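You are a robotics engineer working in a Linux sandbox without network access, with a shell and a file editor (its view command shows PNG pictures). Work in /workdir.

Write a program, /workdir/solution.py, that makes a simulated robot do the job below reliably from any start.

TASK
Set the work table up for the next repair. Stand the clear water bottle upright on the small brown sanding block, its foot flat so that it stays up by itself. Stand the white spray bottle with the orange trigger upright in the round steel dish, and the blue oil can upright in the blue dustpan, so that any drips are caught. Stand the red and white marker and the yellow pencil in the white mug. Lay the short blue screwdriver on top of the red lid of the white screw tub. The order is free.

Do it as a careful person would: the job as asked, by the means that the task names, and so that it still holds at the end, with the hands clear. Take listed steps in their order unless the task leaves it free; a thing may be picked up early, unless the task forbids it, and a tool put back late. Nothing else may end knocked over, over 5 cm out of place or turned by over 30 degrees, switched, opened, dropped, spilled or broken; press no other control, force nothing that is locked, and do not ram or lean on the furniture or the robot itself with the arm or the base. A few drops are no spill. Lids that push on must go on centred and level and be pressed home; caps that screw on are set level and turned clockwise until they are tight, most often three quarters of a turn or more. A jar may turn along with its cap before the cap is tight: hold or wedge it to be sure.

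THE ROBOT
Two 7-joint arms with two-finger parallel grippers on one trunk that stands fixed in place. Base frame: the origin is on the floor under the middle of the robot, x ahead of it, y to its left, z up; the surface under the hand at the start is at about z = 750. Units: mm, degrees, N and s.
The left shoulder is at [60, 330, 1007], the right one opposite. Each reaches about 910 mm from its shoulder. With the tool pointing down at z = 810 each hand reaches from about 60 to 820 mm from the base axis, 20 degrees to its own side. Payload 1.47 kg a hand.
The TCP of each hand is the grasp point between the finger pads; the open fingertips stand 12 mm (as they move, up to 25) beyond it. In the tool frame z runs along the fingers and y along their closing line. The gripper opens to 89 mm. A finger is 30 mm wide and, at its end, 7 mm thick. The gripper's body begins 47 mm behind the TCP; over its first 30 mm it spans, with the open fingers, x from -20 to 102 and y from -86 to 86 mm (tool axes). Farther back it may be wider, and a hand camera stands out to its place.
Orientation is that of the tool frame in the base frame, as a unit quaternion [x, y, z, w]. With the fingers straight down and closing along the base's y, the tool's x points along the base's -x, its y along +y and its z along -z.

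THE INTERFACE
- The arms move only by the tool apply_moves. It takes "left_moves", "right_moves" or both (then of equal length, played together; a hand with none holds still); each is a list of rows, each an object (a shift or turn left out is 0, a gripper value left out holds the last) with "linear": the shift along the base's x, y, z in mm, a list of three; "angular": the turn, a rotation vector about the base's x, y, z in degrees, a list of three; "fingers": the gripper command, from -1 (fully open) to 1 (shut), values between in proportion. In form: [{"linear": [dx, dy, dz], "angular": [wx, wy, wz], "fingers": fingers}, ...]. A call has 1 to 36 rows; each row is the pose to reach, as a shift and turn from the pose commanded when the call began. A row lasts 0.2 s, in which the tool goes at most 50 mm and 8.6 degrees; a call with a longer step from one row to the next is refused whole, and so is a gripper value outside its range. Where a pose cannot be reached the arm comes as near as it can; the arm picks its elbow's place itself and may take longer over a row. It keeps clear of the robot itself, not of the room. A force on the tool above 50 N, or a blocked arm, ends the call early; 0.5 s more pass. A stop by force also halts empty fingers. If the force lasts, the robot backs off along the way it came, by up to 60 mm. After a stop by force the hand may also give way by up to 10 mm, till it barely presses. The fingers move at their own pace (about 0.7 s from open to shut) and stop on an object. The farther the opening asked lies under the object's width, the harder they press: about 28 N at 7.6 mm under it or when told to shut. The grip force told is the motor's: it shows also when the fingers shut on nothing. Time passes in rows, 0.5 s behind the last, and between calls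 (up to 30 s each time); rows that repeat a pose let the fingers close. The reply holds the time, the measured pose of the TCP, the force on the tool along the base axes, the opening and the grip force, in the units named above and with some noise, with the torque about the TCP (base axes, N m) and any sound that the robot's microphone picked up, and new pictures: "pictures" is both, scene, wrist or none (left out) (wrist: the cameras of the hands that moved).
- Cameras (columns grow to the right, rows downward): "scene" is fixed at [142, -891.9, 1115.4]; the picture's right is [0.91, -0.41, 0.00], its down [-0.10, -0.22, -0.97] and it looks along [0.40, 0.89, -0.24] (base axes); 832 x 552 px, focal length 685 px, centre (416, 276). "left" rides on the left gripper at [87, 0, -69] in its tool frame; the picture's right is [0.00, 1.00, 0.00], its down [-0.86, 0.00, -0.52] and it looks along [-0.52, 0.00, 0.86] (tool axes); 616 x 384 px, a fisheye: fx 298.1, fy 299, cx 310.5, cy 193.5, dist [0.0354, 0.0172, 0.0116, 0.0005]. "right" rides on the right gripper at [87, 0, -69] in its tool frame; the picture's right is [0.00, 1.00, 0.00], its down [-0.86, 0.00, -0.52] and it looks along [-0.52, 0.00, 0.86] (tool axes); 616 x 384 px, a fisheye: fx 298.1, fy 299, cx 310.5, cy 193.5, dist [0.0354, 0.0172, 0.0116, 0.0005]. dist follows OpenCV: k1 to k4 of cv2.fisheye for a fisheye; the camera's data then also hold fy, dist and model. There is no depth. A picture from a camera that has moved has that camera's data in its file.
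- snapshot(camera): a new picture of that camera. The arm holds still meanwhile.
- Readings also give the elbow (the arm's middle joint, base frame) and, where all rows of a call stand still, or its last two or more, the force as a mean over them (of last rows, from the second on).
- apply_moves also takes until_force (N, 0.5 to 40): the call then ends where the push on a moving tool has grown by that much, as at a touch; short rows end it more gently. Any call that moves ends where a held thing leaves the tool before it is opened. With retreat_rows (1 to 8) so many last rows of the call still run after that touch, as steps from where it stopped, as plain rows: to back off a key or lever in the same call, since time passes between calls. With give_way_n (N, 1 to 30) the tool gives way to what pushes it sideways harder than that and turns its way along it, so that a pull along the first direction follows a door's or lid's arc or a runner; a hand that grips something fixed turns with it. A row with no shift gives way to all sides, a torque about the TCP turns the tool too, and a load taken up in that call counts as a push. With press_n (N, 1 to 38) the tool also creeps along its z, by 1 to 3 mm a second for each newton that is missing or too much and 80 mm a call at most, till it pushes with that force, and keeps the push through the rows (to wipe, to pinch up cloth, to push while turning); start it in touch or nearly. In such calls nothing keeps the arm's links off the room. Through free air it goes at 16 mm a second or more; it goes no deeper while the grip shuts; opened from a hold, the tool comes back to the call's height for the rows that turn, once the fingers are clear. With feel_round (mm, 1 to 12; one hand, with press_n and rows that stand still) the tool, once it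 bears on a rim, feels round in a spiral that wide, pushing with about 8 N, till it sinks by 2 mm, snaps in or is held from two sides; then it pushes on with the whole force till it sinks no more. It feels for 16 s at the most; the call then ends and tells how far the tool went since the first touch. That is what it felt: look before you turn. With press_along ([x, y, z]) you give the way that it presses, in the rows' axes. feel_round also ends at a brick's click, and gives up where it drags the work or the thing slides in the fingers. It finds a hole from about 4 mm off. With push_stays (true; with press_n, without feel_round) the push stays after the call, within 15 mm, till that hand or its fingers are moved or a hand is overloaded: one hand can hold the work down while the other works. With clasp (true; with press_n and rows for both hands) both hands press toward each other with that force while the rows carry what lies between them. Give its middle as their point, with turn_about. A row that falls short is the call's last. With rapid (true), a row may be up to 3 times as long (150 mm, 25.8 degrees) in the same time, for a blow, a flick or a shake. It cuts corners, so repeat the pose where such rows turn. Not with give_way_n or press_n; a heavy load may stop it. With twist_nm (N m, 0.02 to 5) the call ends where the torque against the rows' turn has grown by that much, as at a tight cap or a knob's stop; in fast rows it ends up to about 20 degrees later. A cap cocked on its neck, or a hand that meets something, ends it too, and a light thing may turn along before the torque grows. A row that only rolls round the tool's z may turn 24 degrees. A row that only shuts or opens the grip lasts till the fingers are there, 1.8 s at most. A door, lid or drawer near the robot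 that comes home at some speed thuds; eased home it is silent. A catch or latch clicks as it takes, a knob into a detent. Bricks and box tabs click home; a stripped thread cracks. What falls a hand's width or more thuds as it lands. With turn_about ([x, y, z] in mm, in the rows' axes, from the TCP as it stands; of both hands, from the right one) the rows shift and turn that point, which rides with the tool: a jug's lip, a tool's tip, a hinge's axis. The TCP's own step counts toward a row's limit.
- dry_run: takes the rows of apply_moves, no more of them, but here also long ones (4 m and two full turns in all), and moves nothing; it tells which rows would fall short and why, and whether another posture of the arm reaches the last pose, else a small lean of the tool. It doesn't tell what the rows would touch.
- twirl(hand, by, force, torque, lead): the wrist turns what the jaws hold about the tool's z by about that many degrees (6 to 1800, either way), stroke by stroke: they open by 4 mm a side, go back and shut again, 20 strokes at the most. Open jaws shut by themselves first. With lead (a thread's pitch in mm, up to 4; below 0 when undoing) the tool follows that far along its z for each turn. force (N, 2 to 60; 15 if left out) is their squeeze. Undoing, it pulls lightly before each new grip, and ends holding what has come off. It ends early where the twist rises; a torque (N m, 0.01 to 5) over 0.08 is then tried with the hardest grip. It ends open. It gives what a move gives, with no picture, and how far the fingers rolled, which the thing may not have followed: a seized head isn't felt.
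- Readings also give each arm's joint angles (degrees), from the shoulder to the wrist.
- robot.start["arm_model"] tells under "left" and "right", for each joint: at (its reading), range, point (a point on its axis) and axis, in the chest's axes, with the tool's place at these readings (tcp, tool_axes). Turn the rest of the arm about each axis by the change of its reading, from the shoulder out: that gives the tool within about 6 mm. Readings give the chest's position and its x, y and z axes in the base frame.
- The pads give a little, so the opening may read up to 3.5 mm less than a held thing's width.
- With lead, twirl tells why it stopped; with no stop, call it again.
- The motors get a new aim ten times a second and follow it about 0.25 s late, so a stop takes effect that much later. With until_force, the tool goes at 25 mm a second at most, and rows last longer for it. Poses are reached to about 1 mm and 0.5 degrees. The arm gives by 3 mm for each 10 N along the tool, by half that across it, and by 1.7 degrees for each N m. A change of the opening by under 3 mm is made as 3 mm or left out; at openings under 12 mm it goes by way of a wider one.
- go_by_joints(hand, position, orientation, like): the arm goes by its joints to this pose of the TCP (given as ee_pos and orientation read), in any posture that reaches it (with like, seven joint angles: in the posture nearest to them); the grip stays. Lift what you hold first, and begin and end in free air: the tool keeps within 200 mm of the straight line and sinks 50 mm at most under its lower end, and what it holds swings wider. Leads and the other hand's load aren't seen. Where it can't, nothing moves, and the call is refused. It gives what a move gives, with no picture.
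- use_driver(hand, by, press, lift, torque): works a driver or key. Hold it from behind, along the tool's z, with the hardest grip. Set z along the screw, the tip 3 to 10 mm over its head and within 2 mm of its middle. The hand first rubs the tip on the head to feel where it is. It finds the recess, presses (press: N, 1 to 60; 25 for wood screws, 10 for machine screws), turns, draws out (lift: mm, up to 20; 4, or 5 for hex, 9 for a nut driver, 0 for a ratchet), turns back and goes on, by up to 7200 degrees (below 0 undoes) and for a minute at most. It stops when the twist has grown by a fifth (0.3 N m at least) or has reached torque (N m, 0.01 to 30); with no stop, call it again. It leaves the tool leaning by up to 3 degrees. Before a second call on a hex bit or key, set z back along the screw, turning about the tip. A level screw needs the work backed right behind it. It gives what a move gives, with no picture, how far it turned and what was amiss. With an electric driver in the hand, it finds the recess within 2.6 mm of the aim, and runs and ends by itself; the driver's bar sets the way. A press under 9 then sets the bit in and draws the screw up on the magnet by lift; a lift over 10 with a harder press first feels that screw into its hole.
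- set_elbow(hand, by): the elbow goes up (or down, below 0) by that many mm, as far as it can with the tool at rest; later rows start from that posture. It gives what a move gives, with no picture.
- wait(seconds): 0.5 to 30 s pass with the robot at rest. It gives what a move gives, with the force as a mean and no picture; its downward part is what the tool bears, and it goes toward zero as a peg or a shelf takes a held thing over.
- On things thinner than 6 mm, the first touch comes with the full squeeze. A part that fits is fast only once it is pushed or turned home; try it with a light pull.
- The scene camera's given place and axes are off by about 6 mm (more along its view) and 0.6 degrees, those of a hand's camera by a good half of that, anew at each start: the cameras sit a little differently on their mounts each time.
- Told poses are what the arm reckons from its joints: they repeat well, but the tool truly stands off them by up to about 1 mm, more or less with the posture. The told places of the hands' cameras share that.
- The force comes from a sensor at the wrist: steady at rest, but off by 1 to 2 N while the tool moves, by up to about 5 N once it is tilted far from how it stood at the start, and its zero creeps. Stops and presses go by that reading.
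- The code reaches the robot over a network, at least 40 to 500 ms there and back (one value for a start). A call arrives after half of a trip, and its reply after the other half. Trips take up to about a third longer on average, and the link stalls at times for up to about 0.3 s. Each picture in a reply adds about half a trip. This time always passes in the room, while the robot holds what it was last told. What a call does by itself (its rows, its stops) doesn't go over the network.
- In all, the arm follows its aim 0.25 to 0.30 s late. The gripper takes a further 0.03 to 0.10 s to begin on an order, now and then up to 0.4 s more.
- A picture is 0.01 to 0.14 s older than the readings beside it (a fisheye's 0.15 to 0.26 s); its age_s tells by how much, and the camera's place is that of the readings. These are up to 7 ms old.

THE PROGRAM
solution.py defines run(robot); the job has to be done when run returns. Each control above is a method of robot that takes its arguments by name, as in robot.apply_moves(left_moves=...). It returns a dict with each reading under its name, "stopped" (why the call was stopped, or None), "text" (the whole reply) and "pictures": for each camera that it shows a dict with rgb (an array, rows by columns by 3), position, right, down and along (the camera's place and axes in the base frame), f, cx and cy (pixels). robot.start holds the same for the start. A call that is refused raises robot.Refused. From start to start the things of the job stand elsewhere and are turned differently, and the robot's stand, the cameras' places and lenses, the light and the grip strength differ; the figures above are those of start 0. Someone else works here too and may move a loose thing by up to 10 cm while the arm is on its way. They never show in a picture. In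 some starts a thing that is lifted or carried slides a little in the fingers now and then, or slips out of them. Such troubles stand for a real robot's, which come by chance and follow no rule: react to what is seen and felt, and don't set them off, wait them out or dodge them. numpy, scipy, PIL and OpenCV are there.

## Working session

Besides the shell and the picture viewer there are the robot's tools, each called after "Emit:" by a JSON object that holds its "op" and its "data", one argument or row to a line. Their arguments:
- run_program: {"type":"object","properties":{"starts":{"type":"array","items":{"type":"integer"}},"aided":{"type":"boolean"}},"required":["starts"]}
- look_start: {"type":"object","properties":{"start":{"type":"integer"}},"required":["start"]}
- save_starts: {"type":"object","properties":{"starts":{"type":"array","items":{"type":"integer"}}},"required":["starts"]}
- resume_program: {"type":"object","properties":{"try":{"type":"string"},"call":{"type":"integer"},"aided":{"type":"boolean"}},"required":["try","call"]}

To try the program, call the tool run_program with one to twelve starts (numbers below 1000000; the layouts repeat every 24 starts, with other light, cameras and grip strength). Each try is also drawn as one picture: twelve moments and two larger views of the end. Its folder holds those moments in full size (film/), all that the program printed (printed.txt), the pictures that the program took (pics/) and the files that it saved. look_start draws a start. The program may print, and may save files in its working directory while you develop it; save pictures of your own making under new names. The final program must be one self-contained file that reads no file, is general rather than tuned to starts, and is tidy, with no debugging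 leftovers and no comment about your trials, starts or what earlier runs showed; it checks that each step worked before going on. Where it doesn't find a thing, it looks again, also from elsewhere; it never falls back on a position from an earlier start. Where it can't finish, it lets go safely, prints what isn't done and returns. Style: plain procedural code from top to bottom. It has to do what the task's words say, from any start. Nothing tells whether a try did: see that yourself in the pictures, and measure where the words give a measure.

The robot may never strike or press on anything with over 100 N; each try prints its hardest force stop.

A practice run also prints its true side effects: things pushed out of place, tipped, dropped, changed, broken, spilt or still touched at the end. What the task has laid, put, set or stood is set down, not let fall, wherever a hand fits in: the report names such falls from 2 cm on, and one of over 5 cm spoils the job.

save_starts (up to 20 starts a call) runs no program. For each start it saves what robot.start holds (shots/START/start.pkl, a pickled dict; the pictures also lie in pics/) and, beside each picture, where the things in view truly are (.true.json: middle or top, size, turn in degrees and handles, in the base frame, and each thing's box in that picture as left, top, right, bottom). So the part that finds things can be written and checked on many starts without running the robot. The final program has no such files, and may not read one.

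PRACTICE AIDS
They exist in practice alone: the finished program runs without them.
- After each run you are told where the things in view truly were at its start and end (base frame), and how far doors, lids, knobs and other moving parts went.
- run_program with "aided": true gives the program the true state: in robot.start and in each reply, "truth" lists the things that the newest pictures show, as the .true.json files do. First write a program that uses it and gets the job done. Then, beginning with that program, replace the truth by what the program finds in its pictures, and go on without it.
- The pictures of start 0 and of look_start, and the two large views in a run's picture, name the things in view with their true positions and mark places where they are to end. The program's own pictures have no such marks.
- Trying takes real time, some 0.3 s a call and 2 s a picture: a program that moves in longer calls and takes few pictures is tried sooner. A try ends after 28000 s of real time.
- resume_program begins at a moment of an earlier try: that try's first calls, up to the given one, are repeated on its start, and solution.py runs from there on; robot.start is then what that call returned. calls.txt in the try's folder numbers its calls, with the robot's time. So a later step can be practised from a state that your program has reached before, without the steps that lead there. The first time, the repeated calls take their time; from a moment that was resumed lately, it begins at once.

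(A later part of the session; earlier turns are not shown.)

```bash
cd /workdir; cat src/a_base.py src/b_arm.py
```

```text
"""Set the work table up for the next repair.

The hand cameras find each thing by fitting a coloured solid model to the pictures. A kinematic model of
the arms then picks a hand, a grip and a path that keep clear of everything else. Each thing is looked at
again just before it is gripped, set down by touch, and checked afterwards.

Lengths are in mm and angles in degrees. A pose is a 4 x 4 matrix in the base frame.
"""
import cv2
import numpy as np
from scipy import ndimage
from scipy.sparse.csgraph import shortest_path
from scipy.spatial import ConvexHull, cKDTree
from scipy.spatial.transform import Rotation

TABLE = 750.0
FULL_OPENING = 89.0
HANDS = ("left", "right")
SIDE = {"left": 1, "right": -1}
UP = np.array([0.0, 0.0, 1.0])

# What the program knows: the robot, its last reply, the arm models and the poses of the things.
state = {}


class Trouble(Exception):
    """A step did not go as planned."""


# ---------------------------------------------------------------- poses

def shift(x=0.0, y=0.0, z=0.0):
    pose = np.eye(4)
    pose[:3, 3] = x, y, z
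    return pose


def turn(axis, angle):
    pose = np.eye(4)
    pose[:3, :3] = Rotation.from_euler(axis, angle, degrees=True).as_matrix()
    return pose


def moved(poses, offset):
    """The poses, shifted along the base axes."""
    poses = np.array(poses)
    poses[..., :3, 3] += offset
    return poses


def apply(pose, points):
    return points @ np.swapaxes(pose[..., :3, :3], -1, -2) + pose[..., None, :3, 3]


def turn_between(start, end):
    """Rotation vectors, in degrees about the base axes, that turn start into end."""
    change = end[..., :3, :3] @ np.swapaxes(start[..., :3, :3], -1, -2)
    return Rotation.from_matrix(change.reshape(-1, 3, 3)).as_rotvec(degrees=True).reshape(change.shape[:-1])


def heading(pose):
    return np.degrees(np.arctan2(pose[1, 0], pose[0, 0]))


def pointing(yaw, tilt):
    """The tool pointing down with its camera toward yaw, then tilted so that the fingers swing that way."""
    return turn("z", yaw) @ turn("y", -tilt) @ turn("x", 180)


# ---------------------------------------------------------------- the things

def lathe(*rings, depth=1.0):
    """An upright round solid from (height, radius) rings; depth flattens it along y."""
    a = np.linspace(0, 2 * np.pi, 20, endpoint=False)
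    return np.array([(r * c, r * s * depth, z) for z, r in rings for c, s in zip(np.cos(a), np.sin(a))])


def rod(height, *rings):
    """A round solid that lies along x at this height, from (x, radius) rings."""
    return lathe(*rings)[::2, ::-1] + height * UP


def slab(y0, y1, *outline):
    """A prism from y0 to y1 with an (x, z) outline."""
    return np.array([(x, y, z) for x, z in outline for y in (y0, y1)], float)


def strip(colour, half_width, half_thickness, *line):
    """A bent bar that follows an (x, z) line."""
    steps = [(dx * half_thickness, dz * half_thickness) for dx, dz in ((1, 0), (0, 1), (-1, 0), (0, -1))]
    return [(colour, slab(-half_width, half_width, *[(x + dx, z + dz) for x, z in pair for dx, dz in steps]))
            for pair in zip(line, line[1:])]


# Convex parts and their colours, in the order in which the things are looked for.
# The origin of a thing lies on the surface that it rests on.
SHAPES = {
    "tub": [("other", lathe((0, 48), (61, 53))),
            ("red", lathe((61, 56.5), (70.5, 56.5)))],
    "pan": [("blue", slab(-121, 121, (-102, 0), (-100, 3.5), (69, 3.5), (69, 0))),
            ("other", slab(-121, 121, (69, 0), (69, 3), (113, 1), (113, 0))),
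            ("blue", slab(-117, 117, (-102, 0), (-101, 54), (-93, 55), (-98, 0))),
            ("blue", slab(117, 121, (-102, 0), (-101, 53), (-22, 40), (100, 2), (100, 0))),
            ("blue", slab(-121, -117, (-102, 0), (-101, 53), (-22, 40), (100, 2), (100, 0))),
            ("blue", slab(-10, 10, (-100, 34), (-100, 51), (-225, 59), (-226, 47)))],
    "block": [("cork", slab(-30.5, 30.5, (-54, 0), (54, 0), (54, 28), (-54, 28)))],
    "can": [("blue", lathe((0, 39), (66, 39.5), (95, 19))),
            ("brass", lathe((95, 18.5), (109, 20))),
            ("brass", lathe((109, 8.5), (128, 8.5))),
            *strip("brass", 3.2, 2.5, (0, 126), (-14, 151), (-36, 170), (-65, 179), (-92, 181), (-121, 180)),
            *strip("blue", 7, 1, (39, 15), (61, 30), (61, 91), (53, 100), (19, 104)),
            *strip("white", 6, 1, (7, 127), (31, 130), (59, 118))],
    "bottle": [("clear", lathe((0, 29), (8, 31.5), (127, 32), (160, 23), (190, 13))),
               ("clear", lathe((190, 13), (199, 16))),
               ("blue", lathe((199, 15.7), (215.5, 15.2)))],
    "marker": [("red", rod(8.5, (-67.5, 8), (-60, 8))),
               ("white", rod(8.5, (-60, 8.6), (19, 8.8))),
               ("red", rod(8.5, (19, 9.3), (62, 9.8), (67.5, 7)))],
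    "pencil": [("other", rod(4, (-86, 3), (-67.5, 3))),
               ("yellow", rod(4, (-67.5, 3.9), (67.5, 3.9))),
               ("other", rod(4, (67.5, 3), (86, 3)))],
    "spray": [("white", lathe((0, 50), (6, 56.5), (85, 57), depth=0.55)),
              ("white", np.vstack([lathe((85, 57), (110, 53), (130, 43), depth=0.55), lathe((178, 15))])),
              ("white", lathe((178, 15), (200, 14))),
              ("orange", lathe((200, 16), (216, 17), (228, 14))),
              ("white", np.vstack([slab(-12, 12, (-42, 245), (-42, 261), (37, 249), (41, 227), (0, 233)),
                                   slab(-11, 11, (-39, 268), (27, 265))])),
              ("orange", slab(-8, 8, (-55, 246), (-56, 263), (-43, 263), (-43, 246))),
              ("orange", slab(-6, 6, (-39, 240), (-33, 238), (-36, 197), (-40, 195), (-44, 212)))],
    "mug": [("white", lathe((0, 36), (4, 39), (95, 40))),
            *strip("white", 6, 4, (39, 81), (60, 81), (72, 68), (72, 46), (58, 25), (39, 19))],
    "dish": [("other", lathe((0, 62), (39, 72))),
             ("white", lathe((39, 76), (41.5, 76)))],
    "screwdriver": [("blue", rod(16, (-6, 12), (8, 13))),
                    ("blue", rod(16, (8, 13), (22, 15.5), (40, 15.3), (46.5, 11))),
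                    ("white", rod(15.5, (-34, 2.5), (-6, 2.5))),
                    ("other", rod(15.5, (-47, 1), (-34, 3)))],
    "fan": [("white", np.vstack([slab(-50, 65, (0, 0), (42, 0), (30, 178), (0, 172)),
                                 slab(-82, 92, (0, 27), (34, 15), (31, 147), (0, 152)),
                                 slab(-82, 10, (54, 27), (50, 162))])),
            ("white", np.vstack([slab(-56, 9, (47, 70), (50, 106)), slab(-15, 19, (189, 71), (190, 113))])),
            ("white", apply(shift(265, 0, 94) @ turn("z", -20) @ turn("x", 90), lathe((0, 54), (94, 37)))),
            ("white", apply(shift(263, 0, 92) @ turn("z", -15) @ turn("x", 90), lathe((-57, 94), (-33, 108), (0, 60))))],
}

# Where each thing goes, in the preferred order: small things first, while the hands have the most room.
GOALS = {"screwdriver": "tub", "marker": "mug", "pencil": "mug", "can": "pan", "spray": "dish", "bottle": "block"}
# The height at which a thing rests in or on its goal.
FLOOR = {"tub": 71, "mug": 7, "pan": 3.5, "dish": 14, "block": 30}
# How far from a goal's middle a thing may rest, along the goal's own x and y.
LEEWAY = {"tub": (30, 30), "mug": (42, 42), "pan": (45, 70), "dish": (18, 18), "block": (30, 11)}
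# The width of each thing where it is gripped.
WIDTH = {"screwdriver": 30, "marker": 17, "pencil": 7.5, "can": 39, "spray": 24, "bottle": 32}
HALF_LENGTH = {"marker": 67.5, "pencil": 86}
UPRIGHT = ("can", "spray", "bottle")
ROUND = ("bottle", "dish", "tub")


def on_end(name, pose):
    """Whether a thing is a pen that stands on one of its ends."""
    return name in HALF_LENGTH and abs(pose[2, 0]) > 0.7


def foot_of(name, pose):
    """The point on which a thing rests; that of a pen is its lower end."""
    if name in HALF_LENGTH:
        pose = pose @ shift(-np.copysign(HALF_LENGTH[name], pose[2, 0]), 0, WIDTH[name] / 2)
    return pose[:3, 3]


def skin(name, spacing):
    """Points all over the surface of a thing."""
    weights = np.array([(i, j, 30 - i - j) for i in range(31) for j in range(31 - i)]) / 30
    points = np.vstack([(weights @ part[ConvexHull(part).simplices]).reshape(-1, 3) for _, part in SHAPES[name]])
    return points[np.unique(np.round(points / spacing), axis=0, return_index=True)[1]]


# ---------------------------------------------------------------- the arms

def arm_model(start, hand):
    told = start["arm_model"][hand]
    points, axes = np.array(told["point"], float), np.array(told["axis"], float)
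    axes /= np.linalg.norm(axes, axis=1, keepdims=True)
    twists = np.zeros((7, 4, 4))
    twists[:, :3, :3] = np.cross(np.eye(3), axes[:, None])
    twists[:, :3, 3] = np.cross(points, axes)
    chest, tool = shift(*start["chest position"]), shift(*told["tcp"])
    chest[:3, :3], tool[:3, :3] = np.transpose(start["chest axes"]), np.transpose(told["tool_axes"])
    return {"at": np.array(told["at"]), "range": np.array(told["range"]), "points": points, "axes": axes,
            "twists": twists, "chest": chest, "tool": tool}


def forward(hand, joints):
    """The tool's pose, and a point and the axis of each joint, for one posture or an array of them."""
    arm = state["arms"][hand]
    angles = np.radians(joints - arm["at"])[..., None, None]
    links = np.eye(4) + np.sin(angles) * arm["twists"] + (1 - np.cos(angles)) * (arm["twists"] @ arm["twists"])
    link = arm["chest"]
    for i in range(7):
        link = links[..., i, :, :] = link @ links[..., i, :, :]
    turns = links[..., :3, :3]
    points = (turns @ arm["points"][..., None])[..., 0] + links[..., :3, 3]
    return link @ arm["tool"], points, (turns @ arm["axes"][..., None])[..., 0]


def track(hand, joints, poses, rounds, elbow_up=False):
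    """Move the joints as little as possible to reach the poses, as the robot does; also tell which arrive."""
    for _ in range(rounds):
        tool, points, axes = forward(hand, joints)
        twist = np.cross(tool[..., :3, :3], poses[..., :3, :3], axis=-2).sum(-1) / 2
        error = np.concatenate([(poses - tool)[..., :3, 3] / 300, twist], -1)
        effect = np.concatenate([np.cross(axes, tool[..., None, :3, 3] - points) / 300, axes], -1)
        if elbow_up:
            effect[..., 2, :] = 0
        damped = np.swapaxes(effect, -1, -2) @ effect + 0.002 * np.eye(6)
        step = np.degrees(effect @ np.linalg.solve(damped, error[..., None]))[..., 0]
        joints = joints + step / np.maximum(1, np.abs(step).max(-1, keepdims=True) / 25)
    return joints, np.abs(forward(hand, joints)[0] - poses)[..., :3, :].dot([100, 100, 100, 1]).max(-1) < 2


def inverse(hand, poses):
    """Postures with the elbow straight up that reach the poses, and which of them arrive."""
    wrist = poses[:, :3, 3] - 250 * poses[:, :3, 2] - forward(hand, np.zeros(7))[1][1]
    joints = np.tile([0.0, 10, 0, 100, 0, 70, 0], (len(poses), 1))
    joints[:, 0] = -SIDE[hand] * np.degrees(np.arctan2(wrist[:, 1], wrist[:, 0]))
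    tool = forward(hand, joints)[0]
    swing = np.cross(tool[:, :3, 2], poses[:, :3, 2])
    swing *= 1 + 0.3 * np.sum(swing ** 2, axis=1, keepdims=True)
    level = Rotation.from_rotvec(swing).as_matrix() @ tool[:, :3, :3]
    roll = np.arctan2(np.sum(poses[:, :3, 0] * level[:, :, 1], 1), np.sum(poses[:, :3, 0] * level[:, :, 0], 1))
    joints[:, 6] = -SIDE[hand] * np.degrees(roll)
    joints, arrived = track(hand, joints, poses, 12, elbow_up=True)
    return (joints + 180) % 360 - 180, arrived


def leeway(hand, joints):
    """How many degrees postures are from a joint's stop or from a stretched elbow."""
    low, high = state["arms"][hand]["range"].T.copy()
    low[3] = 22
    return np.minimum(joints - low, high - joints).min(-1)


def tip_reach(opening):
    """How far the fingertips stand beyond the TCP: they swing forward on their links as they close."""
    return np.sqrt(55 ** 2 - (opening / 2 - 9) ** 2) - 30


def hand_balls(opening):
    """Balls (x, y, z, radius) in the tool frame that cover the hand; the fingers come first."""
    tip, gap = tip_reach(opening), opening / 2
    balls = [(x, side * (gap + out), tip - back, radius) for side in (-1, 1)
             for out, back, radius, xs in ((4, 4, 4, (-11, -4, 4, 11)), (5, 14, 6, (-9, 0, 9)), (7, 27, 8, (-7, 7)),
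                                           (12, 44, 13, (-3, 3)), (24, 62, 16, (0,))) for x in xs]
    balls += [(0, side * (gap + 22), -68, 20) for side in (-1, 1)]
    balls += [(x, y, -57, 11) for x in (-10, 10) for y in (-44, -22, 0, 22, 44)]
    balls += [(0, y, z, radius) for y in (-26, 0, 26) for z, radius in ((-84, 30), (-116, 37))]
    return np.array(balls + [(0, 0, -155, 50), (-52, 0, -100, 23), (88, 0, -81, 24), (58, 0, -110, 16)], float)


def arm_balls(hand, joints, opening):
    """Centres and radii of balls that cover the hand and the arm in these postures."""
    tool, points, axes = forward(hand, joints)
    shoulder, elbow, wrist = points[..., 1, :], points[..., 3, :], points[..., 5, :]
    forearm, across = SIDE[hand] * axes[..., 4, :], axes[..., 5, :]
    links = [tool[..., :3, 3] - back * tool[..., :3, 2] for back in (200, 245, 280)]
    links += [wrist + back * forearm + out * across for back in (0, 70) for out in (-45, 45)]
    links += [wrist + back * forearm for back in (140, 210, 280)]
    links += [elbow + out * axes[..., 3, :] for out in (-35, 35)] + [(shoulder + elbow) / 2]
    balls = hand_balls(opening)
    centres = np.concatenate([apply(tool, balls[:, :3]), np.stack(links, -2)], -2)
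    return centres, np.concatenate([balls[:, 3], [50] * 7, [58] * 3, [70] * 3])


def other_hand(hand):
    return HANDS[hand == "left"]


def obstacles(hand, without=(), parked=True):
    """A search tree of points on everything that this hand could run into, with the other arm parked or as it is."""
    other = other_hand(hand)
    centres, radii = arm_balls(other, state["home"][other] if parked else joints_of(other), FULL_OPENING)
    ways = np.array([way for way in np.ndindex(3, 3, 3) if way != (1, 1, 1)]) - 1.0
    ways /= np.linalg.norm(ways, axis=1, keepdims=True)
    clouds = [(centres[:, None] + (radii[:, None, None] + 25) * ways)[radii > 15].reshape(-1, 3)]
    clouds += [apply(pose, state["skins"][name]) for name, pose in state["things"].items() if name not in without]
    points = np.vstack(clouds)
    return cKDTree(points[points[:, 2] > TABLE + 4], leafsize=48, compact_nodes=False, balanced_tree=False)


def distance(tree, points, limit=130):
    return np.minimum(tree.query(points, distance_upper_bound=limit)[0], limit)


def clearance(hand, joints, opening, tree):
    """The least gap between the arm and the obstacles, the table top or the room beyond the table's ends."""
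    centres, radii = arm_balls(hand, joints, opening)
    gaps = distance(tree, centres)
    gaps = np.minimum(gaps, np.where(radii > 15, centres[..., 2] - TABLE, np.inf))
    gaps = np.minimum(gaps, np.minimum(centres[..., 1] + 560, 800 - centres[..., 1]))
    return (gaps - radii).min(-1)


# ---------------------------------------------------------------- moving

def reading(hand, what):
    return state["reply"][f"{hand}_{what}"]


def joints_of(hand):
    return np.array(reading(hand, "joint angles"), float)


def tool_of(hand):
    pose = shift(*reading(hand, "ee_pos"))
    pose[:3, :3] = Rotation.from_quat(reading(hand, "orientation")).as_matrix()
    return pose


def held_pose():
    hand, _, grip = state["held"]
    return tool_of(hand) @ np.linalg.inv(grip)


def command(control, **arguments):
    """Call one of the robot's controls and keep its reply."""
    robot = state["robot"]
    try:
        reply = getattr(robot, control)(**arguments)
    except robot.Refused as refusal:
        raise Trouble(f"{control} was refused: {refusal}")
    state["reply"] = {**state["reply"], **reply}
    return reply


def play(hand, poses, **options):
    """Send poses of the tool as rows, and tell why the robot stopped early, if it did."""
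    for first in range(0, len(poses), 36):
        start = tool_of(hand)
        rows = [{"linear": (pose - start)[:3, 3].tolist(), "angular": turn_between(start, pose).tolist()}
                for pose in poses[first:first + 36]]
        stopped = command("apply_moves", **{f"{hand}_moves": rows}, **options)["stopped"]
        if stopped:
            return stopped
    return None


def line(start, end, pace):
    """Poses from start to end that set off and arrive softly, with pace mm a row at the most."""
    way, swing = (end - start)[:3, 3], turn_between(start, end)
    count = int(1.6 * max(np.linalg.norm(way) / pace, np.linalg.norm(swing) / 7)) + 2
    shares = (1 - np.cos(np.pi * np.arange(1, count + 1) / count)) / 2
    poses = moved([start] * count, shares[:, None] * way)
    poses[:, :3, :3] = Rotation.from_rotvec(shares[:, None] * swing, degrees=True).as_matrix() @ start[:3, :3]
    return poses


def follow(hand, poses):
    stopped = play(hand, [*poses, poses[-1]])
    if stopped:
        raise Trouble(f"the {hand} arm stopped: {stopped}")
    if np.linalg.norm((tool_of(hand) - poses[-1])[:3, 3]) > 6:
        raise Trouble(f"the {hand} arm fell short of its aim")


def glide(hand, pose, pace=16.0):
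    follow(hand, line(tool_of(hand), pose, pace))


def creep(hand, pose, pace):
    """Go straight to a pose at pace mm a row, unless the hand or its load touches something; tell whether it did."""
    back = (tool_of(hand) - pose)[:3, 3]
    shares = np.linspace(1, 0, int(np.linalg.norm(back) / pace) + 2)[1:]
    return bool(play(hand, [*moved([pose] * len(shares), shares[:, None] * back), pose], until_force=4))


def set_fingers(hand, opening):
    row = {"fingers": 1 - 2 * opening / FULL_OPENING}
    command("apply_moves", **{f"{hand}_moves": [row] * 4})


def gaps_along(hand, start, end, tree):
    """The room that the arm has at each step from one posture straight to another."""
    joints = np.linspace(start, end, int(np.abs(end - start).max() / 3) + 2)
    heights = forward(hand, joints)[0][:, 2, 3] - TABLE
    return np.minimum(clearance(hand, joints, reading(hand, "opening"), tree), heights - 30)


def route(hand, target):
    """Postures that lead to the target posture by a short way with enough room."""
    tree = obstacles(hand, parked=False)
    stops = [joints_of(hand), target, state["home"][hand]]
    between = np.linspace(stops[0], target, 4)
    for offset in ((0, 0, 50), (0, 0, 110), (0, 0, 200), (-100, 0, 110), (-100, 0, 260), (0, SIDE[hand] * 120, 170)):
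        high, arrived = track(hand, between, moved(forward(hand, between)[0], offset), 12)
        stops += list(high[arrived & (leeway(hand, high) > 3)])
    stops = np.array(stops)
    costs, checked = 30 + np.abs(stops[:, None] - stops).max(-1), set()
    while True:
        before = shortest_path(costs, indices=0, return_predecessors=True)[1]
        if before[1] < 0:
            raise Trouble(f"the {hand} arm has no clear way")
        way = [1]
        while way[0] != 0:
            way.insert(0, before[way[0]])
        unchecked = set(zip(way, way[1:])) - checked
        if not unchecked:
            return stops[way[1:]]
        for a, b in unchecked:
            gaps = gaps_along(hand, stops[a], stops[b], tree)
            given = min(gaps[0] if a == 0 else 40, gaps[-1] if b == 1 else 40) - 3
            costs[a, b] += 12 * max(0, min(given, 35) - gaps.min()) if gaps.min() > min(given, 6) else np.inf
        checked |= unchecked


def travel(hand, target):
    """Go to a posture through free air, in hops short enough to keep to the checked path."""
    for stop in route(hand, target):
        hops = int((np.abs(stop - joints_of(hand)) / [45, 45, 45, 45, 45, 45, 100]).max()) + 1
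        for joints in np.linspace(joints_of(hand), stop, hops + 1)[1:]:
            pose = forward(hand, joints)[0]
            try:
                reply = command("go_by_joints", hand=hand, position=pose[:3, 3].tolist(), like=joints.tolist(),
                                orientation=Rotation.from_matrix(pose[:3, :3]).as_quat().tolist())
            except Trouble:
                note("refused hop", joints_of(hand), joints.round())
                follow(hand, forward(hand, np.linspace(joints_of(hand), joints, 30))[0])
                continue
            if reply["stopped"]:
                raise Trouble(f"the {hand} arm stopped: {reply['stopped']}")


def watch_pose(hand):
    """Where an idle hand waits: high up on its own side, with its camera on the table."""
    return shift(380, SIDE[hand] * 360, 1175) @ turn("x", -SIDE[hand] * 15) @ pointing(0, 30)


def go_home(hand):
    if np.abs(joints_of(hand) - state["home"][hand]).max() > 5:
        travel(hand, state["home"][hand])
```

```bash
cd /workdir; cat src/c_see.py
```

```text
# ---------------------------------------------------------------- pictures

# The middle and half width of the hue of each strong colour, and the saturation from which it counts in full.
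HUES = {"blue": (223, 12, 0.38), "red": (2, 10, 0.4), "orange": (21, 9, 0.55), "cork": (34, 10, 0.34),
        "brass": (40, 9, 0.38), "yellow": (51, 9, 0.36)}
ALIKE = {colour: [other for other in HUES if abs(HUES[other][0] - HUES[colour][0]) < 20] for colour in HUES}
COLOURS = (*HUES, "white", "clear")
# How far a pose may give, as shifts along and turns about the base axes (a camera's own axes for its mount).
SLIDING = np.diag([40, 40, 0, 0, 0, 40])
LOOSE = np.diag([20, 20, 2, 2, 2, 30])
MOUNT_PLAY = (2.3, 2.3, 5.5, 0.3, 0.3, 0.3)
# The share of its outline that it takes to find a thing, and to believe that it is still where it was.
SURE, FAINT = 0.48, 0.33
WHOLE_TABLE = ((180, 960), (-620, 780))


def ramp(values, low, high):
    return np.clip((values - low) / (high - low), 0, 1)


def colour_maps(rgb):
    """The picture's smoothed logarithm, and for each colour how well each pixel matches it."""
    picture = cv2.GaussianBlur(rgb.astype(np.float32), (0, 0), 0.7) + 4
    tints = np.log(picture) - np.log(picture).mean(-1, keepdims=True)
    greys = (np.abs(tints).max(-1) < 0.25) & (picture.min(-1) > 30) & (picture.max(-1) < 245)
    cast = np.median(tints[greys], 0) * ramp(picture.max(-1, keepdims=True), 262, 240)
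    hue, saturation, value = cv2.split(cv2.cvtColor(picture / np.exp(cast), cv2.COLOR_RGB2HSV))
    maps = [ramp(np.abs((hue - middle + 180) % 360 - 180), half + 7, half) * ramp(saturation, full - 0.17, full)
            * ramp(value, 22, 42) for middle, half, full in HUES.values()]
    pale = ramp(saturation, 0.38, 0.24) * ramp(np.log(value / np.percentile(value, 97)), -1.9, 0.1)
    return np.log(picture + 12), np.array([*maps, pale, pale], np.float32)


def project(view, points):
    """The pixels on which points in the base frame appear."""
    x, y, z = np.moveaxis(((points - view["pose"][:3, 3]) @ view["pose"][:3, :3]).astype(np.float32), -1, 0)
    off_axis = np.hypot(x, y) + 1e-9
    angle = np.minimum(np.arctan2(off_axis, z), 1.3)
    scale = angle * np.polyval(np.float32([*view["dist"][::-1], 1]), angle ** 2) / off_axis
    return np.stack([view["cx"] + view["f"] * x * scale, view["cy"] + view["fy"] * y * scale], -1).astype(np.float32)


def sample(image, pixels):
    return cv2.remap(image, pixels, None, cv2.INTER_LINEAR)


def arms_mask(view):
    """Zero where the robot's own arms may cover the picture, one elsewhere."""
    mask = np.ones(view["rgb"].shape[:2], np.float32)
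    ring = lathe((0, 1))[:, :2]
    for hand in HANDS:
        for centre, radius in zip(*arm_balls(hand, joints_of(hand), reading(hand, "opening"))):
            ray = centre - view["pose"][:3, 3]
            if ray @ view["pose"][:3, 2] > radius + 4:
                disc = centre + (radius + 1) * ring @ np.linalg.svd(ray[None])[2][1:]
                cv2.fillConvexPoly(mask, project(view, disc).astype(np.int32), 0)
    return mask


def make_view(hand, picture):
    told = shift(*picture["position"])
    told[:3, :3] = np.transpose([picture["right"], picture["down"], picture["along"]])
    view = dict(picture, hand=hand, told=told, pose=told @ state["mounts"][hand])
    view["open"] = arms_mask(view)
    view["logs"], view["maps"] = colour_maps(picture["rgb"])
    return view


def snap(*hands):
    if state["held"]:
        state["things"][state["held"][1]] = held_pose()
    return [make_view(hand, command("snapshot", camera=hand)["pictures"][hand]) for hand in hands]


# ---------------------------------------------------------------- fitting the models

def prepare_shapes():
    corners = {name: np.vstack([part for _, part in parts]) for name, parts in SHAPES.items()}
    middles = {name: (points.min(0) + points.max(0))[None] / 2 for name, points in corners.items()}
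    state["corners"], state["middles"] = corners, middles
    state["radii"] = {name: np.linalg.norm(corners[name] - middles[name], axis=1).max() for name in SHAPES}
    state["planes"] = {name: [np.unique(ConvexHull(part).equations.round(4), axis=0) for _, part in parts]
                       for name, parts in SHAPES.items()}


def middle_of(name, pose):
    return apply(pose, state["middles"][name])[0]


def differ(name, one, other):
    """How far the points of a thing lie apart in two poses, at the most."""
    return np.linalg.norm(apply(one, state["corners"][name]) - apply(other, state["corners"][name]), axis=1).max()


def silhouette(part, eye, spacing):
    """Points along the outline of a convex part as seen from the eye, and their outward normals."""
    toward = part.mean(0) - eye
    across = np.cross(toward, (0.48, 0.6, 0.64))
    flat = (part - eye) @ np.array([across, np.cross(toward, across) / np.linalg.norm(toward), toward]).T
    flat = (flat[:, :2] / np.maximum(flat[:, 2:], 1)).astype(np.float32)
    corners = part[cv2.convexHull(flat, returnPoints=False)[:, 0]]
    edges = np.roll(corners, -1, 0) - corners
    normals = np.cross(edges, corners - eye)
    sizes = np.linalg.norm(normals, axis=1) + 1e-9
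    ends = np.cumsum(sizes / np.sum((corners + edges / 2 - eye) ** 2, 1))
    marks = np.arange(min(spacing, ends[-1]) / 2, ends[-1], spacing)
    side = np.searchsorted(ends, marks)
    share = 1 - (ends[side] - marks) / np.diff(ends, prepend=0)[side]
    return corners[side] + share[:, None] * edges[side], (normals / sizes[:, None])[side]


def entry(planes, eye, points, open_top):
    """How far along the rays from the eye to the points each meets a convex part; infinite where it misses."""
    slope = (points - eye) @ planes[:, :3].T + 1e-12
    shares = -(planes[:, :3] @ eye + planes[:, 3]) / slope
    entries, last = np.where(slope < 0, shares, 0), np.where(slope > 0, shares, np.inf).min(1)
    met = np.where(open_top & (planes[entries.argmax(1), 2] > 0.999), last, entries.max(1))
    return np.where(entries.max(1) < last, met, np.inf)


def outline(view, name, pose):
    """The edges that a thing in this pose would show: points, outward normals and the index of each one's colour."""
    eye = view["pose"][:3, 3]
    spacing = np.clip(state["radii"][name] / np.linalg.norm(middle_of(name, pose) - eye) / 14, 0.008, 0.025)
    pieces = [(*silhouette(apply(pose, part), eye, spacing), COLOURS.index(colour))
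              for colour, part in SHAPES[name] if colour in COLOURS]
    points, normals = (np.vstack([piece[i] for piece in pieces]) for i in (0, 1))
    colours = np.concatenate([[colour] * len(spots) for spots, _, colour in pieces])
    ranges = np.linalg.norm(points - eye, axis=1, keepdims=True)
    beside = points + normals * ranges * 2 / view["f"]
    keep = sample(view["open"], project(view, beside[None]))[0] > 0.99
    for other, place in {**state["things"], name: pose}.items():
        toward = middle_of(other, place) - eye
        aside = toward @ toward - ((points - eye) @ toward / ranges[:, 0]) ** 2
        near = np.flatnonzero(keep & (aside < (state["radii"][other] + 6) ** 2))
        if len(near):
            local = apply(np.linalg.inv(place), np.vstack([eye, beside[near]]))
            for (colour, _), planes in zip(SHAPES[other], state["planes"][other]):
                met = entry(planes, local[0], local[1:], other == "mug")
                if other != name and colour in HUES:
                    alike = np.isin(colours[near], [COLOURS.index(hue) for hue in ALIKE[colour]])
                    met[alike] = entry(planes - [0, 0, 0, 6], local[0], local[1:][alike], False)
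                else:
                    alike = (np.array(COLOURS)[colours[near]] == colour) & (other == name)
                keep[near] &= met >= np.where(alike, np.inf, 1)
    return points[keep], normals[keep], colours[keep]


def find_edges(view, points, normals, colours, reach):
    """How many mm along its normal the picture's edge lies from each point, how clear it is, and a pixel's size there."""
    pixel = np.linalg.norm(points - view["pose"][:3, 3], axis=1) / view["f"]
    width = np.maximum(reach / pixel, 1.5)
    half = int(min(2 * width.max(), 40)) + 3
    steps = np.arange(-half, half + 1.0)
    pixels = project(view, points[:, None] + (pixel[:, None] * steps)[..., None] * normals[:, None])
    logs, match = sample(view["logs"], pixels), np.zeros(pixels.shape[:2], np.float32)
    for colour in np.unique(colours):
        match[colours == colour] = sample(view["maps"][colour], pixels[colours == colour])
    contrast = np.linalg.norm(logs[:, 3:-1] - logs[:, 1:-3], axis=2) * (sample(view["open"], pixels[:, 4:]) > 0.99)
    inside, outside, steps = match[:, :-4], match[:, 4:], steps[2:-2]
    pale = ramp(inside, 0.25, 0.5) * np.where((inside > outside) | (colours == COLOURS.index("clear"))[:, None], 1, 0.4)
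    fits = np.where(colours[:, None] < len(HUES), inside * (1 - outside), pale)
    peaks = steps[((fits * contrast) ** 2 * np.exp(-(steps / width[:, None]) ** 2 / 2)).argmax(1)]
    close = np.abs(steps - peaks[:, None]) < 2.5
    weights = close * contrast ** 2 + 1e-9
    offsets = (weights * steps).sum(1) / weights.sum(1)
    clarity = ramp((fits * ramp(contrast, 0.05, 0.3) * close).max(1), 0.1, 0.5) * np.exp(-(offsets / width) ** 2 / 4)
    return offsets * pixel, clarity, pixel


def nudge(pose, twist, centre):
    """The pose after a small shift and a small turn about a centre."""
    change = shift(*(centre + twist[:3]))
    change[:3, :3] = Rotation.from_rotvec(twist[3:], degrees=True).as_matrix()
    return change @ shift(*-centre) @ pose


def equations(view, name, pose, reach):
    """Weighted rows that tell how a thing's pose and the camera's mount should change, with their right-hand side."""
    points, normals, colours = outline(view, name, pose)
    if len(points) < 4:
        return np.zeros((0, 13))
    offsets, clarity, pixel = find_edges(view, points, normals, colours, reach)
    eye, axes = view["pose"][:3, 3], view["pose"][:3, :3]
    rows = np.column_stack([normals, np.radians(np.cross(points - middle_of(name, pose), normals)),
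                            -normals @ axes, -np.radians(np.cross(points - eye, normals)) @ axes, offsets])
    weights = clarity * np.where(colours < len(HUES), 1, 0.6) / (0.7 + 0.7 * pixel) * min(1, 40 / len(points)) ** 0.5
    return rows * weights[:, None]


def refine(views, name, pose, reaches, play):
    """Draw a thing's outline onto the edges in the pictures, looking for them within ever shorter reaches."""
    given = np.zeros(play.shape[1])
    for reach in reaches:
        rows = np.vstack([equations(view, name, pose, reach) for view in views])
        effect = rows[:, :6] @ play
        step = np.linalg.solve(effect.T @ effect + np.eye(len(given)), effect.T @ rows[:, 12] - given)
        pose, given = nudge(pose, play @ step, middle_of(name, pose)), given + step
    return pose


def calibrate(views):
    """Fit the mounts of both cameras together with the poses of all things."""
    names = [name for name in state["things"] if name != "fan"]
    play = np.concatenate([MOUNT_PLAY] * 2 + [SLIDING.diagonal()] * len(names))
    given = np.zeros(len(play))
    for reach in (5, 4, 3, 2, 2):
        blocks = []
        for view in views:
            for i, name in enumerate(names):
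                rows = equations(view, name, state["things"][name], reach)
                block = np.zeros((len(rows), len(names) + 2, 6))
                block[:, i + 2], block[:, HANDS.index(view["hand"])] = rows[:, :6], rows[:, 6:12]
                blocks.append(np.column_stack([block.reshape(-1, len(play)) * play, rows[:, 12]]))
        effect, misses = np.vstack(blocks)[:, :-1], np.vstack(blocks)[:, -1]
        step = np.linalg.solve(effect.T @ effect + np.eye(len(play)), effect.T @ misses - given)
        given, twists = given + step, (step * play).reshape(-1, 6)
        for hand, twist in zip(HANDS, twists):
            state["mounts"][hand] = state["mounts"][hand] @ nudge(np.eye(4), twist, np.zeros(3))
        for name, twist in zip(names, twists[2:]):
            state["things"][name] = nudge(state["things"][name], twist, middle_of(name, state["things"][name]))
        for view in views:
            view["pose"] = view["told"] @ state["mounts"][view["hand"]]


def support(views, name, pose, reach):
    """What share of a thing's outline the pictures bear out, each colour by itself, and how many points are in view."""
    found, expected = np.zeros((2, len(COLOURS)))
    for view in views:
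        points, normals, colours = outline(view, name, pose)
        if len(points):
            np.add.at(found, colours, find_edges(view, points, normals, colours, reach)[1])
            np.add.at(expected, colours, 1)
    weights = np.sqrt(expected) * np.where(np.arange(len(COLOURS)) < len(HUES), 1, 0.5)
    share = weights @ (found / (expected + 3)) / (weights.sum() + 1)
    if name == "pencil" and name in state["handled"] and rests_at_goal(name, pose):
        # Little of the thin pencil shows in the mug, and nothing else there is yellow.
        share *= 1.8
    return share, expected.sum()


# ---------------------------------------------------------------- searching

def plan_view(views, colour, grid):
    """How well a colour fits at each point of a level grid, by the pictures that look down on it."""
    total, seen = 0, 0.02
    for view in views:
        pixels, rays = project(view, grid), (grid - view["pose"][:3, 3]).astype(np.float32)
        weight = sample(view["open"], pixels) * (rays[..., 2] ** 2 / np.sum(rays ** 2, -1)) ** 2
        total, seen = total + weight * sample(view["maps"][COLOURS.index(colour)], pixels), seen + weight
    return total / seen


def guesses(views, name, rest, area, count):
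    """The likeliest poses within an area for a thing that rests in a given way, from its outline as seen from above."""
    cell = 4.0
    xs, ys = np.arange(*area[0], cell), np.arange(*area[1], cell)
    layers = {}
    for colour, part in SHAPES[name]:
        if colour in COLOURS[:-1]:
            part = apply(rest, part)
            layers.setdefault((colour, round(part[:, 2].mean() / 25)), []).append(part)
    yaws = range(0, 360, 360 if name in ROUND and rest[2, 2] > 0.9 else 10)
    scores = np.zeros((len(yaws), len(ys), len(xs)), np.float32)
    for (colour, _), parts in layers.items():
        plan = plan_view(views, colour, np.stack(np.meshgrid(xs, ys, np.vstack(parts)[:, 2].mean()), -1)[:, :, 0])
        half = int(np.linalg.norm(np.vstack(parts)[:, :2], axis=1).max() / cell) + 5
        for i, yaw in enumerate(yaws):
            inside = np.zeros((2 * half + 1, 2 * half + 1), np.uint8)
            for part in parts:
                corners = np.round(apply(turn("z", yaw), part)[:, :2] / cell + half).astype(np.int32)
                cv2.fillConvexPoly(inside, cv2.convexHull(corners), 1)
            around = cv2.dilate(inside, np.ones((7, 7))) - inside
            kernel = (inside / inside.sum() - around / around.sum()) * np.sqrt(around.sum())
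            scores[i] += cv2.filter2D(plan, -1, kernel.astype(np.float32), borderType=cv2.BORDER_REPLICATE)
    peaks = np.argwhere(scores == ndimage.maximum_filter(scores, (5, 7, 7), mode=("wrap", "nearest", "nearest")))
    peaks = peaks[np.argsort(-scores[tuple(peaks.T)])[:count]]
    return [shift(xs[k], ys[j]) @ turn("z", yaws[i]) @ rest for i, j, k in peaks]


def best_of(views, name, poses, reach, play=None):
    """Refine the most promising of these poses and return the support for the best, and that pose."""
    poses = sorted(poses, key=lambda pose: -support(views, name, pose, 6)[0])[:4]
    poses = [refine(views, name, pose, (9, 6, 4, 3), play_of(name, pose) if play is None else play) for pose in poses]
    return max(((support(views, name, pose, reach)[0], pose) for pose in poses), key=lambda pair: pair[0])


def swings(name, pose, pivot, axes):
    """The twists that turn a thing by one degree about these axes through a pivot."""
    return np.hstack([np.radians(np.cross(axes, middle_of(name, pose) - pivot)), axes])


def play_of(name, pose):
    """A thing flat on the table slides and turns, a leaning pen swings about its foot, any other may tilt or sink."""
    if abs(pose[2, 3] - TABLE) < 0.01 and pose[2, 2] > 0.9999:
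        return SLIDING
    if name in HALF_LENGTH:
        return np.vstack([4 * np.eye(6)[:2], 6 * swings(name, pose, foot_of(name, pose), np.eye(3))]).T
    return LOOSE


def leaning_poses(name):
    """The poses that a pen may settle into, with its foot on the mug's floor and its shaft on the rim."""
    floor = state["things"]["mug"] @ shift(z=FLOOR["mug"] + WIDTH[name] / 5)
    centred = shift(-HALF_LENGTH[name], 0, -WIDTH[name] / 2)
    rim = 36 - WIDTH[name] / 2
    return [floor @ turn("z", yaw) @ shift(-foot, aside) @ turn("y", 90 + lean) @ centred @ turn("z", end)
            for foot, aside in ((rim - 3, 0), (12, 0), (16, -17), (16, 17))
            for lean in [np.degrees(np.arctan2(foot + np.sqrt(rim ** 2 - aside ** 2), 86))]
            for yaw in range(0, 360, 15) for end in ((0, 180) if name == "marker" else (0,))]


def propped_poses(name):
    """The ways in which a dropped pen may rest with one end on the table and the other on something."""
    return [shift(z=TABLE + HALF_LENGTH[name] * np.sin(np.radians(abs(tilt)))) @ turn("y", tilt)
            for tilt in (-12, 12, -32, 32, -52, 52) if tilt > 0 or name == "marker"]


def rests_at_goal(name, pose):
    """Whether a thing in this pose rests at its goal as it should."""
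    goal = GOALS[name]
    pose = np.linalg.inv(state["things"][goal] @ shift(z=FLOOR[goal])) @ pose
    foot = foot_of(name, pose)
    if name in HALF_LENGTH:
        rests, spot = on_end(name, pose) and foot[2] < 20, (foot + middle_of(name, pose)) / 2
    else:
        rests, spot = pose[2, 2] > 0.99 and abs(foot[2]) < 11, foot
    return bool(rests and np.linalg.norm(spot[:2] / LEEWAY[goal]) < 1)


def locate(views, name, area, reach=3.0):
    """The best pose for a thing, be it on the table within an area or at its goal, and the support for it."""
    starts = [guesses(views, name, shift(z=TABLE), area, 10)]
    if name in state["things"]:
        starts.append([state["things"][name]])
    if name in state["handled"]:
        starts.append(leaning_poses(name) if name in HALF_LENGTH else goal_poses(name)[0])
    finds = [best_of(views, name, poses, reach) for poses in starts]
    share, pose = max(finds, key=lambda find: find[0] + 0.1 * (name in state["handled"] and rests_at_goal(name, find[1])))
    if name in state["fallen"] and name in HALF_LENGTH and share < 0.8:
        for rest in propped_poses(name):
            better, propped = best_of(views, name, guesses(views, name, rest, area, 6), reach)
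            if better > share + 0.06:
                share, pose = better, propped
    return share, pose


def review(views, name, wanted):
    """Follow a thing that may have moved, and tell whether it is seen, missing or hidden."""
    known, enough = state["things"][name], 20 if wanted else 40
    share, count = support(views, name, known, 3)
    if wanted or (count > enough and share < FAINT):
        better, pose = locate(views, name, known[:2, 3:] + [-130, 130])
        if better > max(SURE, share + (0.12 if wanted else 0.3)) and support(views, name, pose, 3)[1] > enough:
            note("update", name, "%.2f>%.2f" % (share, better), count, round(differ(name, known, pose))) if differ(name, known, pose) > 8 else 0
            state["things"][name] = pose
            return "seen"
    if wanted and share > SURE:
        state["things"][name] = refine(views, name, known, (3, 2), play_of(name, known) / 20)
    return "seen" if share > FAINT else "missing" if count > enough else "hidden"


def follow_slide(views):
    """Correct the grip if the held thing has slid or swung between the pads."""
    hand, name, _ = state["held"]
    tool, known = tool_of(hand), state["things"][name]
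    pads, axes = tool[:3, 3] + 10 * tool[:3, 2], tool[:3, :3].T
    shifts = np.pad([*1.5 * axes, 5 * UP], ((0, 0), (0, 3)))
    play = np.vstack([shifts, swings(name, known, pads, axes) * [[0.5], [1.5 if name in UPRIGHT else 5], [0.5]]]).T
    poses = [nudge(known, np.append(-drop * UP, swing * axes[1]), pads)
             for drop in range(0, 36, 7) for swing in range(-24, 25, 6)]
    share, still = best_of(views, name, [known], 2, play)
    better, slid = best_of(views, name, poses, 2, play)
    share, pose = (better, slid) if better > share + 0.06 else (share, still)
    if differ(name, known, pose) > 10 and share > max(SURE, support(views, name, known, 3)[0] + 0.1):
        note("slide", name, round(differ(name, known, pose)), "%.2f" % share, (pose - known)[:3, 3].round())
        state["things"][name], state["held"] = pose, (hand, name, np.linalg.inv(pose) @ tool)


def look(wanted):
    """Take pictures with both hands, follow whatever has moved, and tell what they show of the wanted thing."""
    views, held = snap(*HANDS), state["held"] and state["held"][1]
    for name in state["things"]:
        if name not in (wanted, held, "fan"):
            review(views, name, False)
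    if held and held != "screwdriver":
        follow_slide(views)
    return review(views, wanted, True) if wanted != held else "seen"


def tour(swing):
    """Pictures of the whole table from well above everything on it, with the cameras swung round by an angle."""
    views = []
    for hand in HANDS:
        go_home(other_hand(hand))
        poses = np.array([shift(x - abs(swing), max(SIDE[hand] * y, -370), 1150) @ pointing(SIDE[hand] * yaw + swing, 27)
                          for x, y, yaw in ((380, 90, -25), (600, 110, -15), (620, 330, 0), (470, 520, 50))])
        postures, arrived = inverse(hand, poses)
        for posture in [*postures[arrived & (leeway(hand, postures) > 5)], state["home"][hand]]:
            travel(hand, posture)
            views += snap(hand)
    return views


def search():
    """Look for the lost things all over the table, and again from elsewhere for any that are not found."""
    views = snap(*HANDS)
    for swing in (0, 45, -45):
        views = views[-12:] + tour(swing)
        if not state["things"]:
            for name in SHAPES:
                share, pose = locate(views, name, WHOLE_TABLE, reach=4)
                if share > SURE:
                    state["things"][name] = pose
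            calibrate(views)
        for name in [name for name in SHAPES if name in state["lost"]]:
            share, pose = 0, state["things"].get(name)
            if pose is not None:
                share = support(views, name, pose, 3)[0]
            if share < 0.75:
                share, pose = locate(views, name, WHOLE_TABLE)
                note("search", name, "%.2f" % share) if share < 0.55 or state["handled"] else 0
            if share > (FAINT if name == "fan" else SURE):
                state["things"][name] = pose
                state["lost"].remove(name)
        if not state["lost"]:
            return
```

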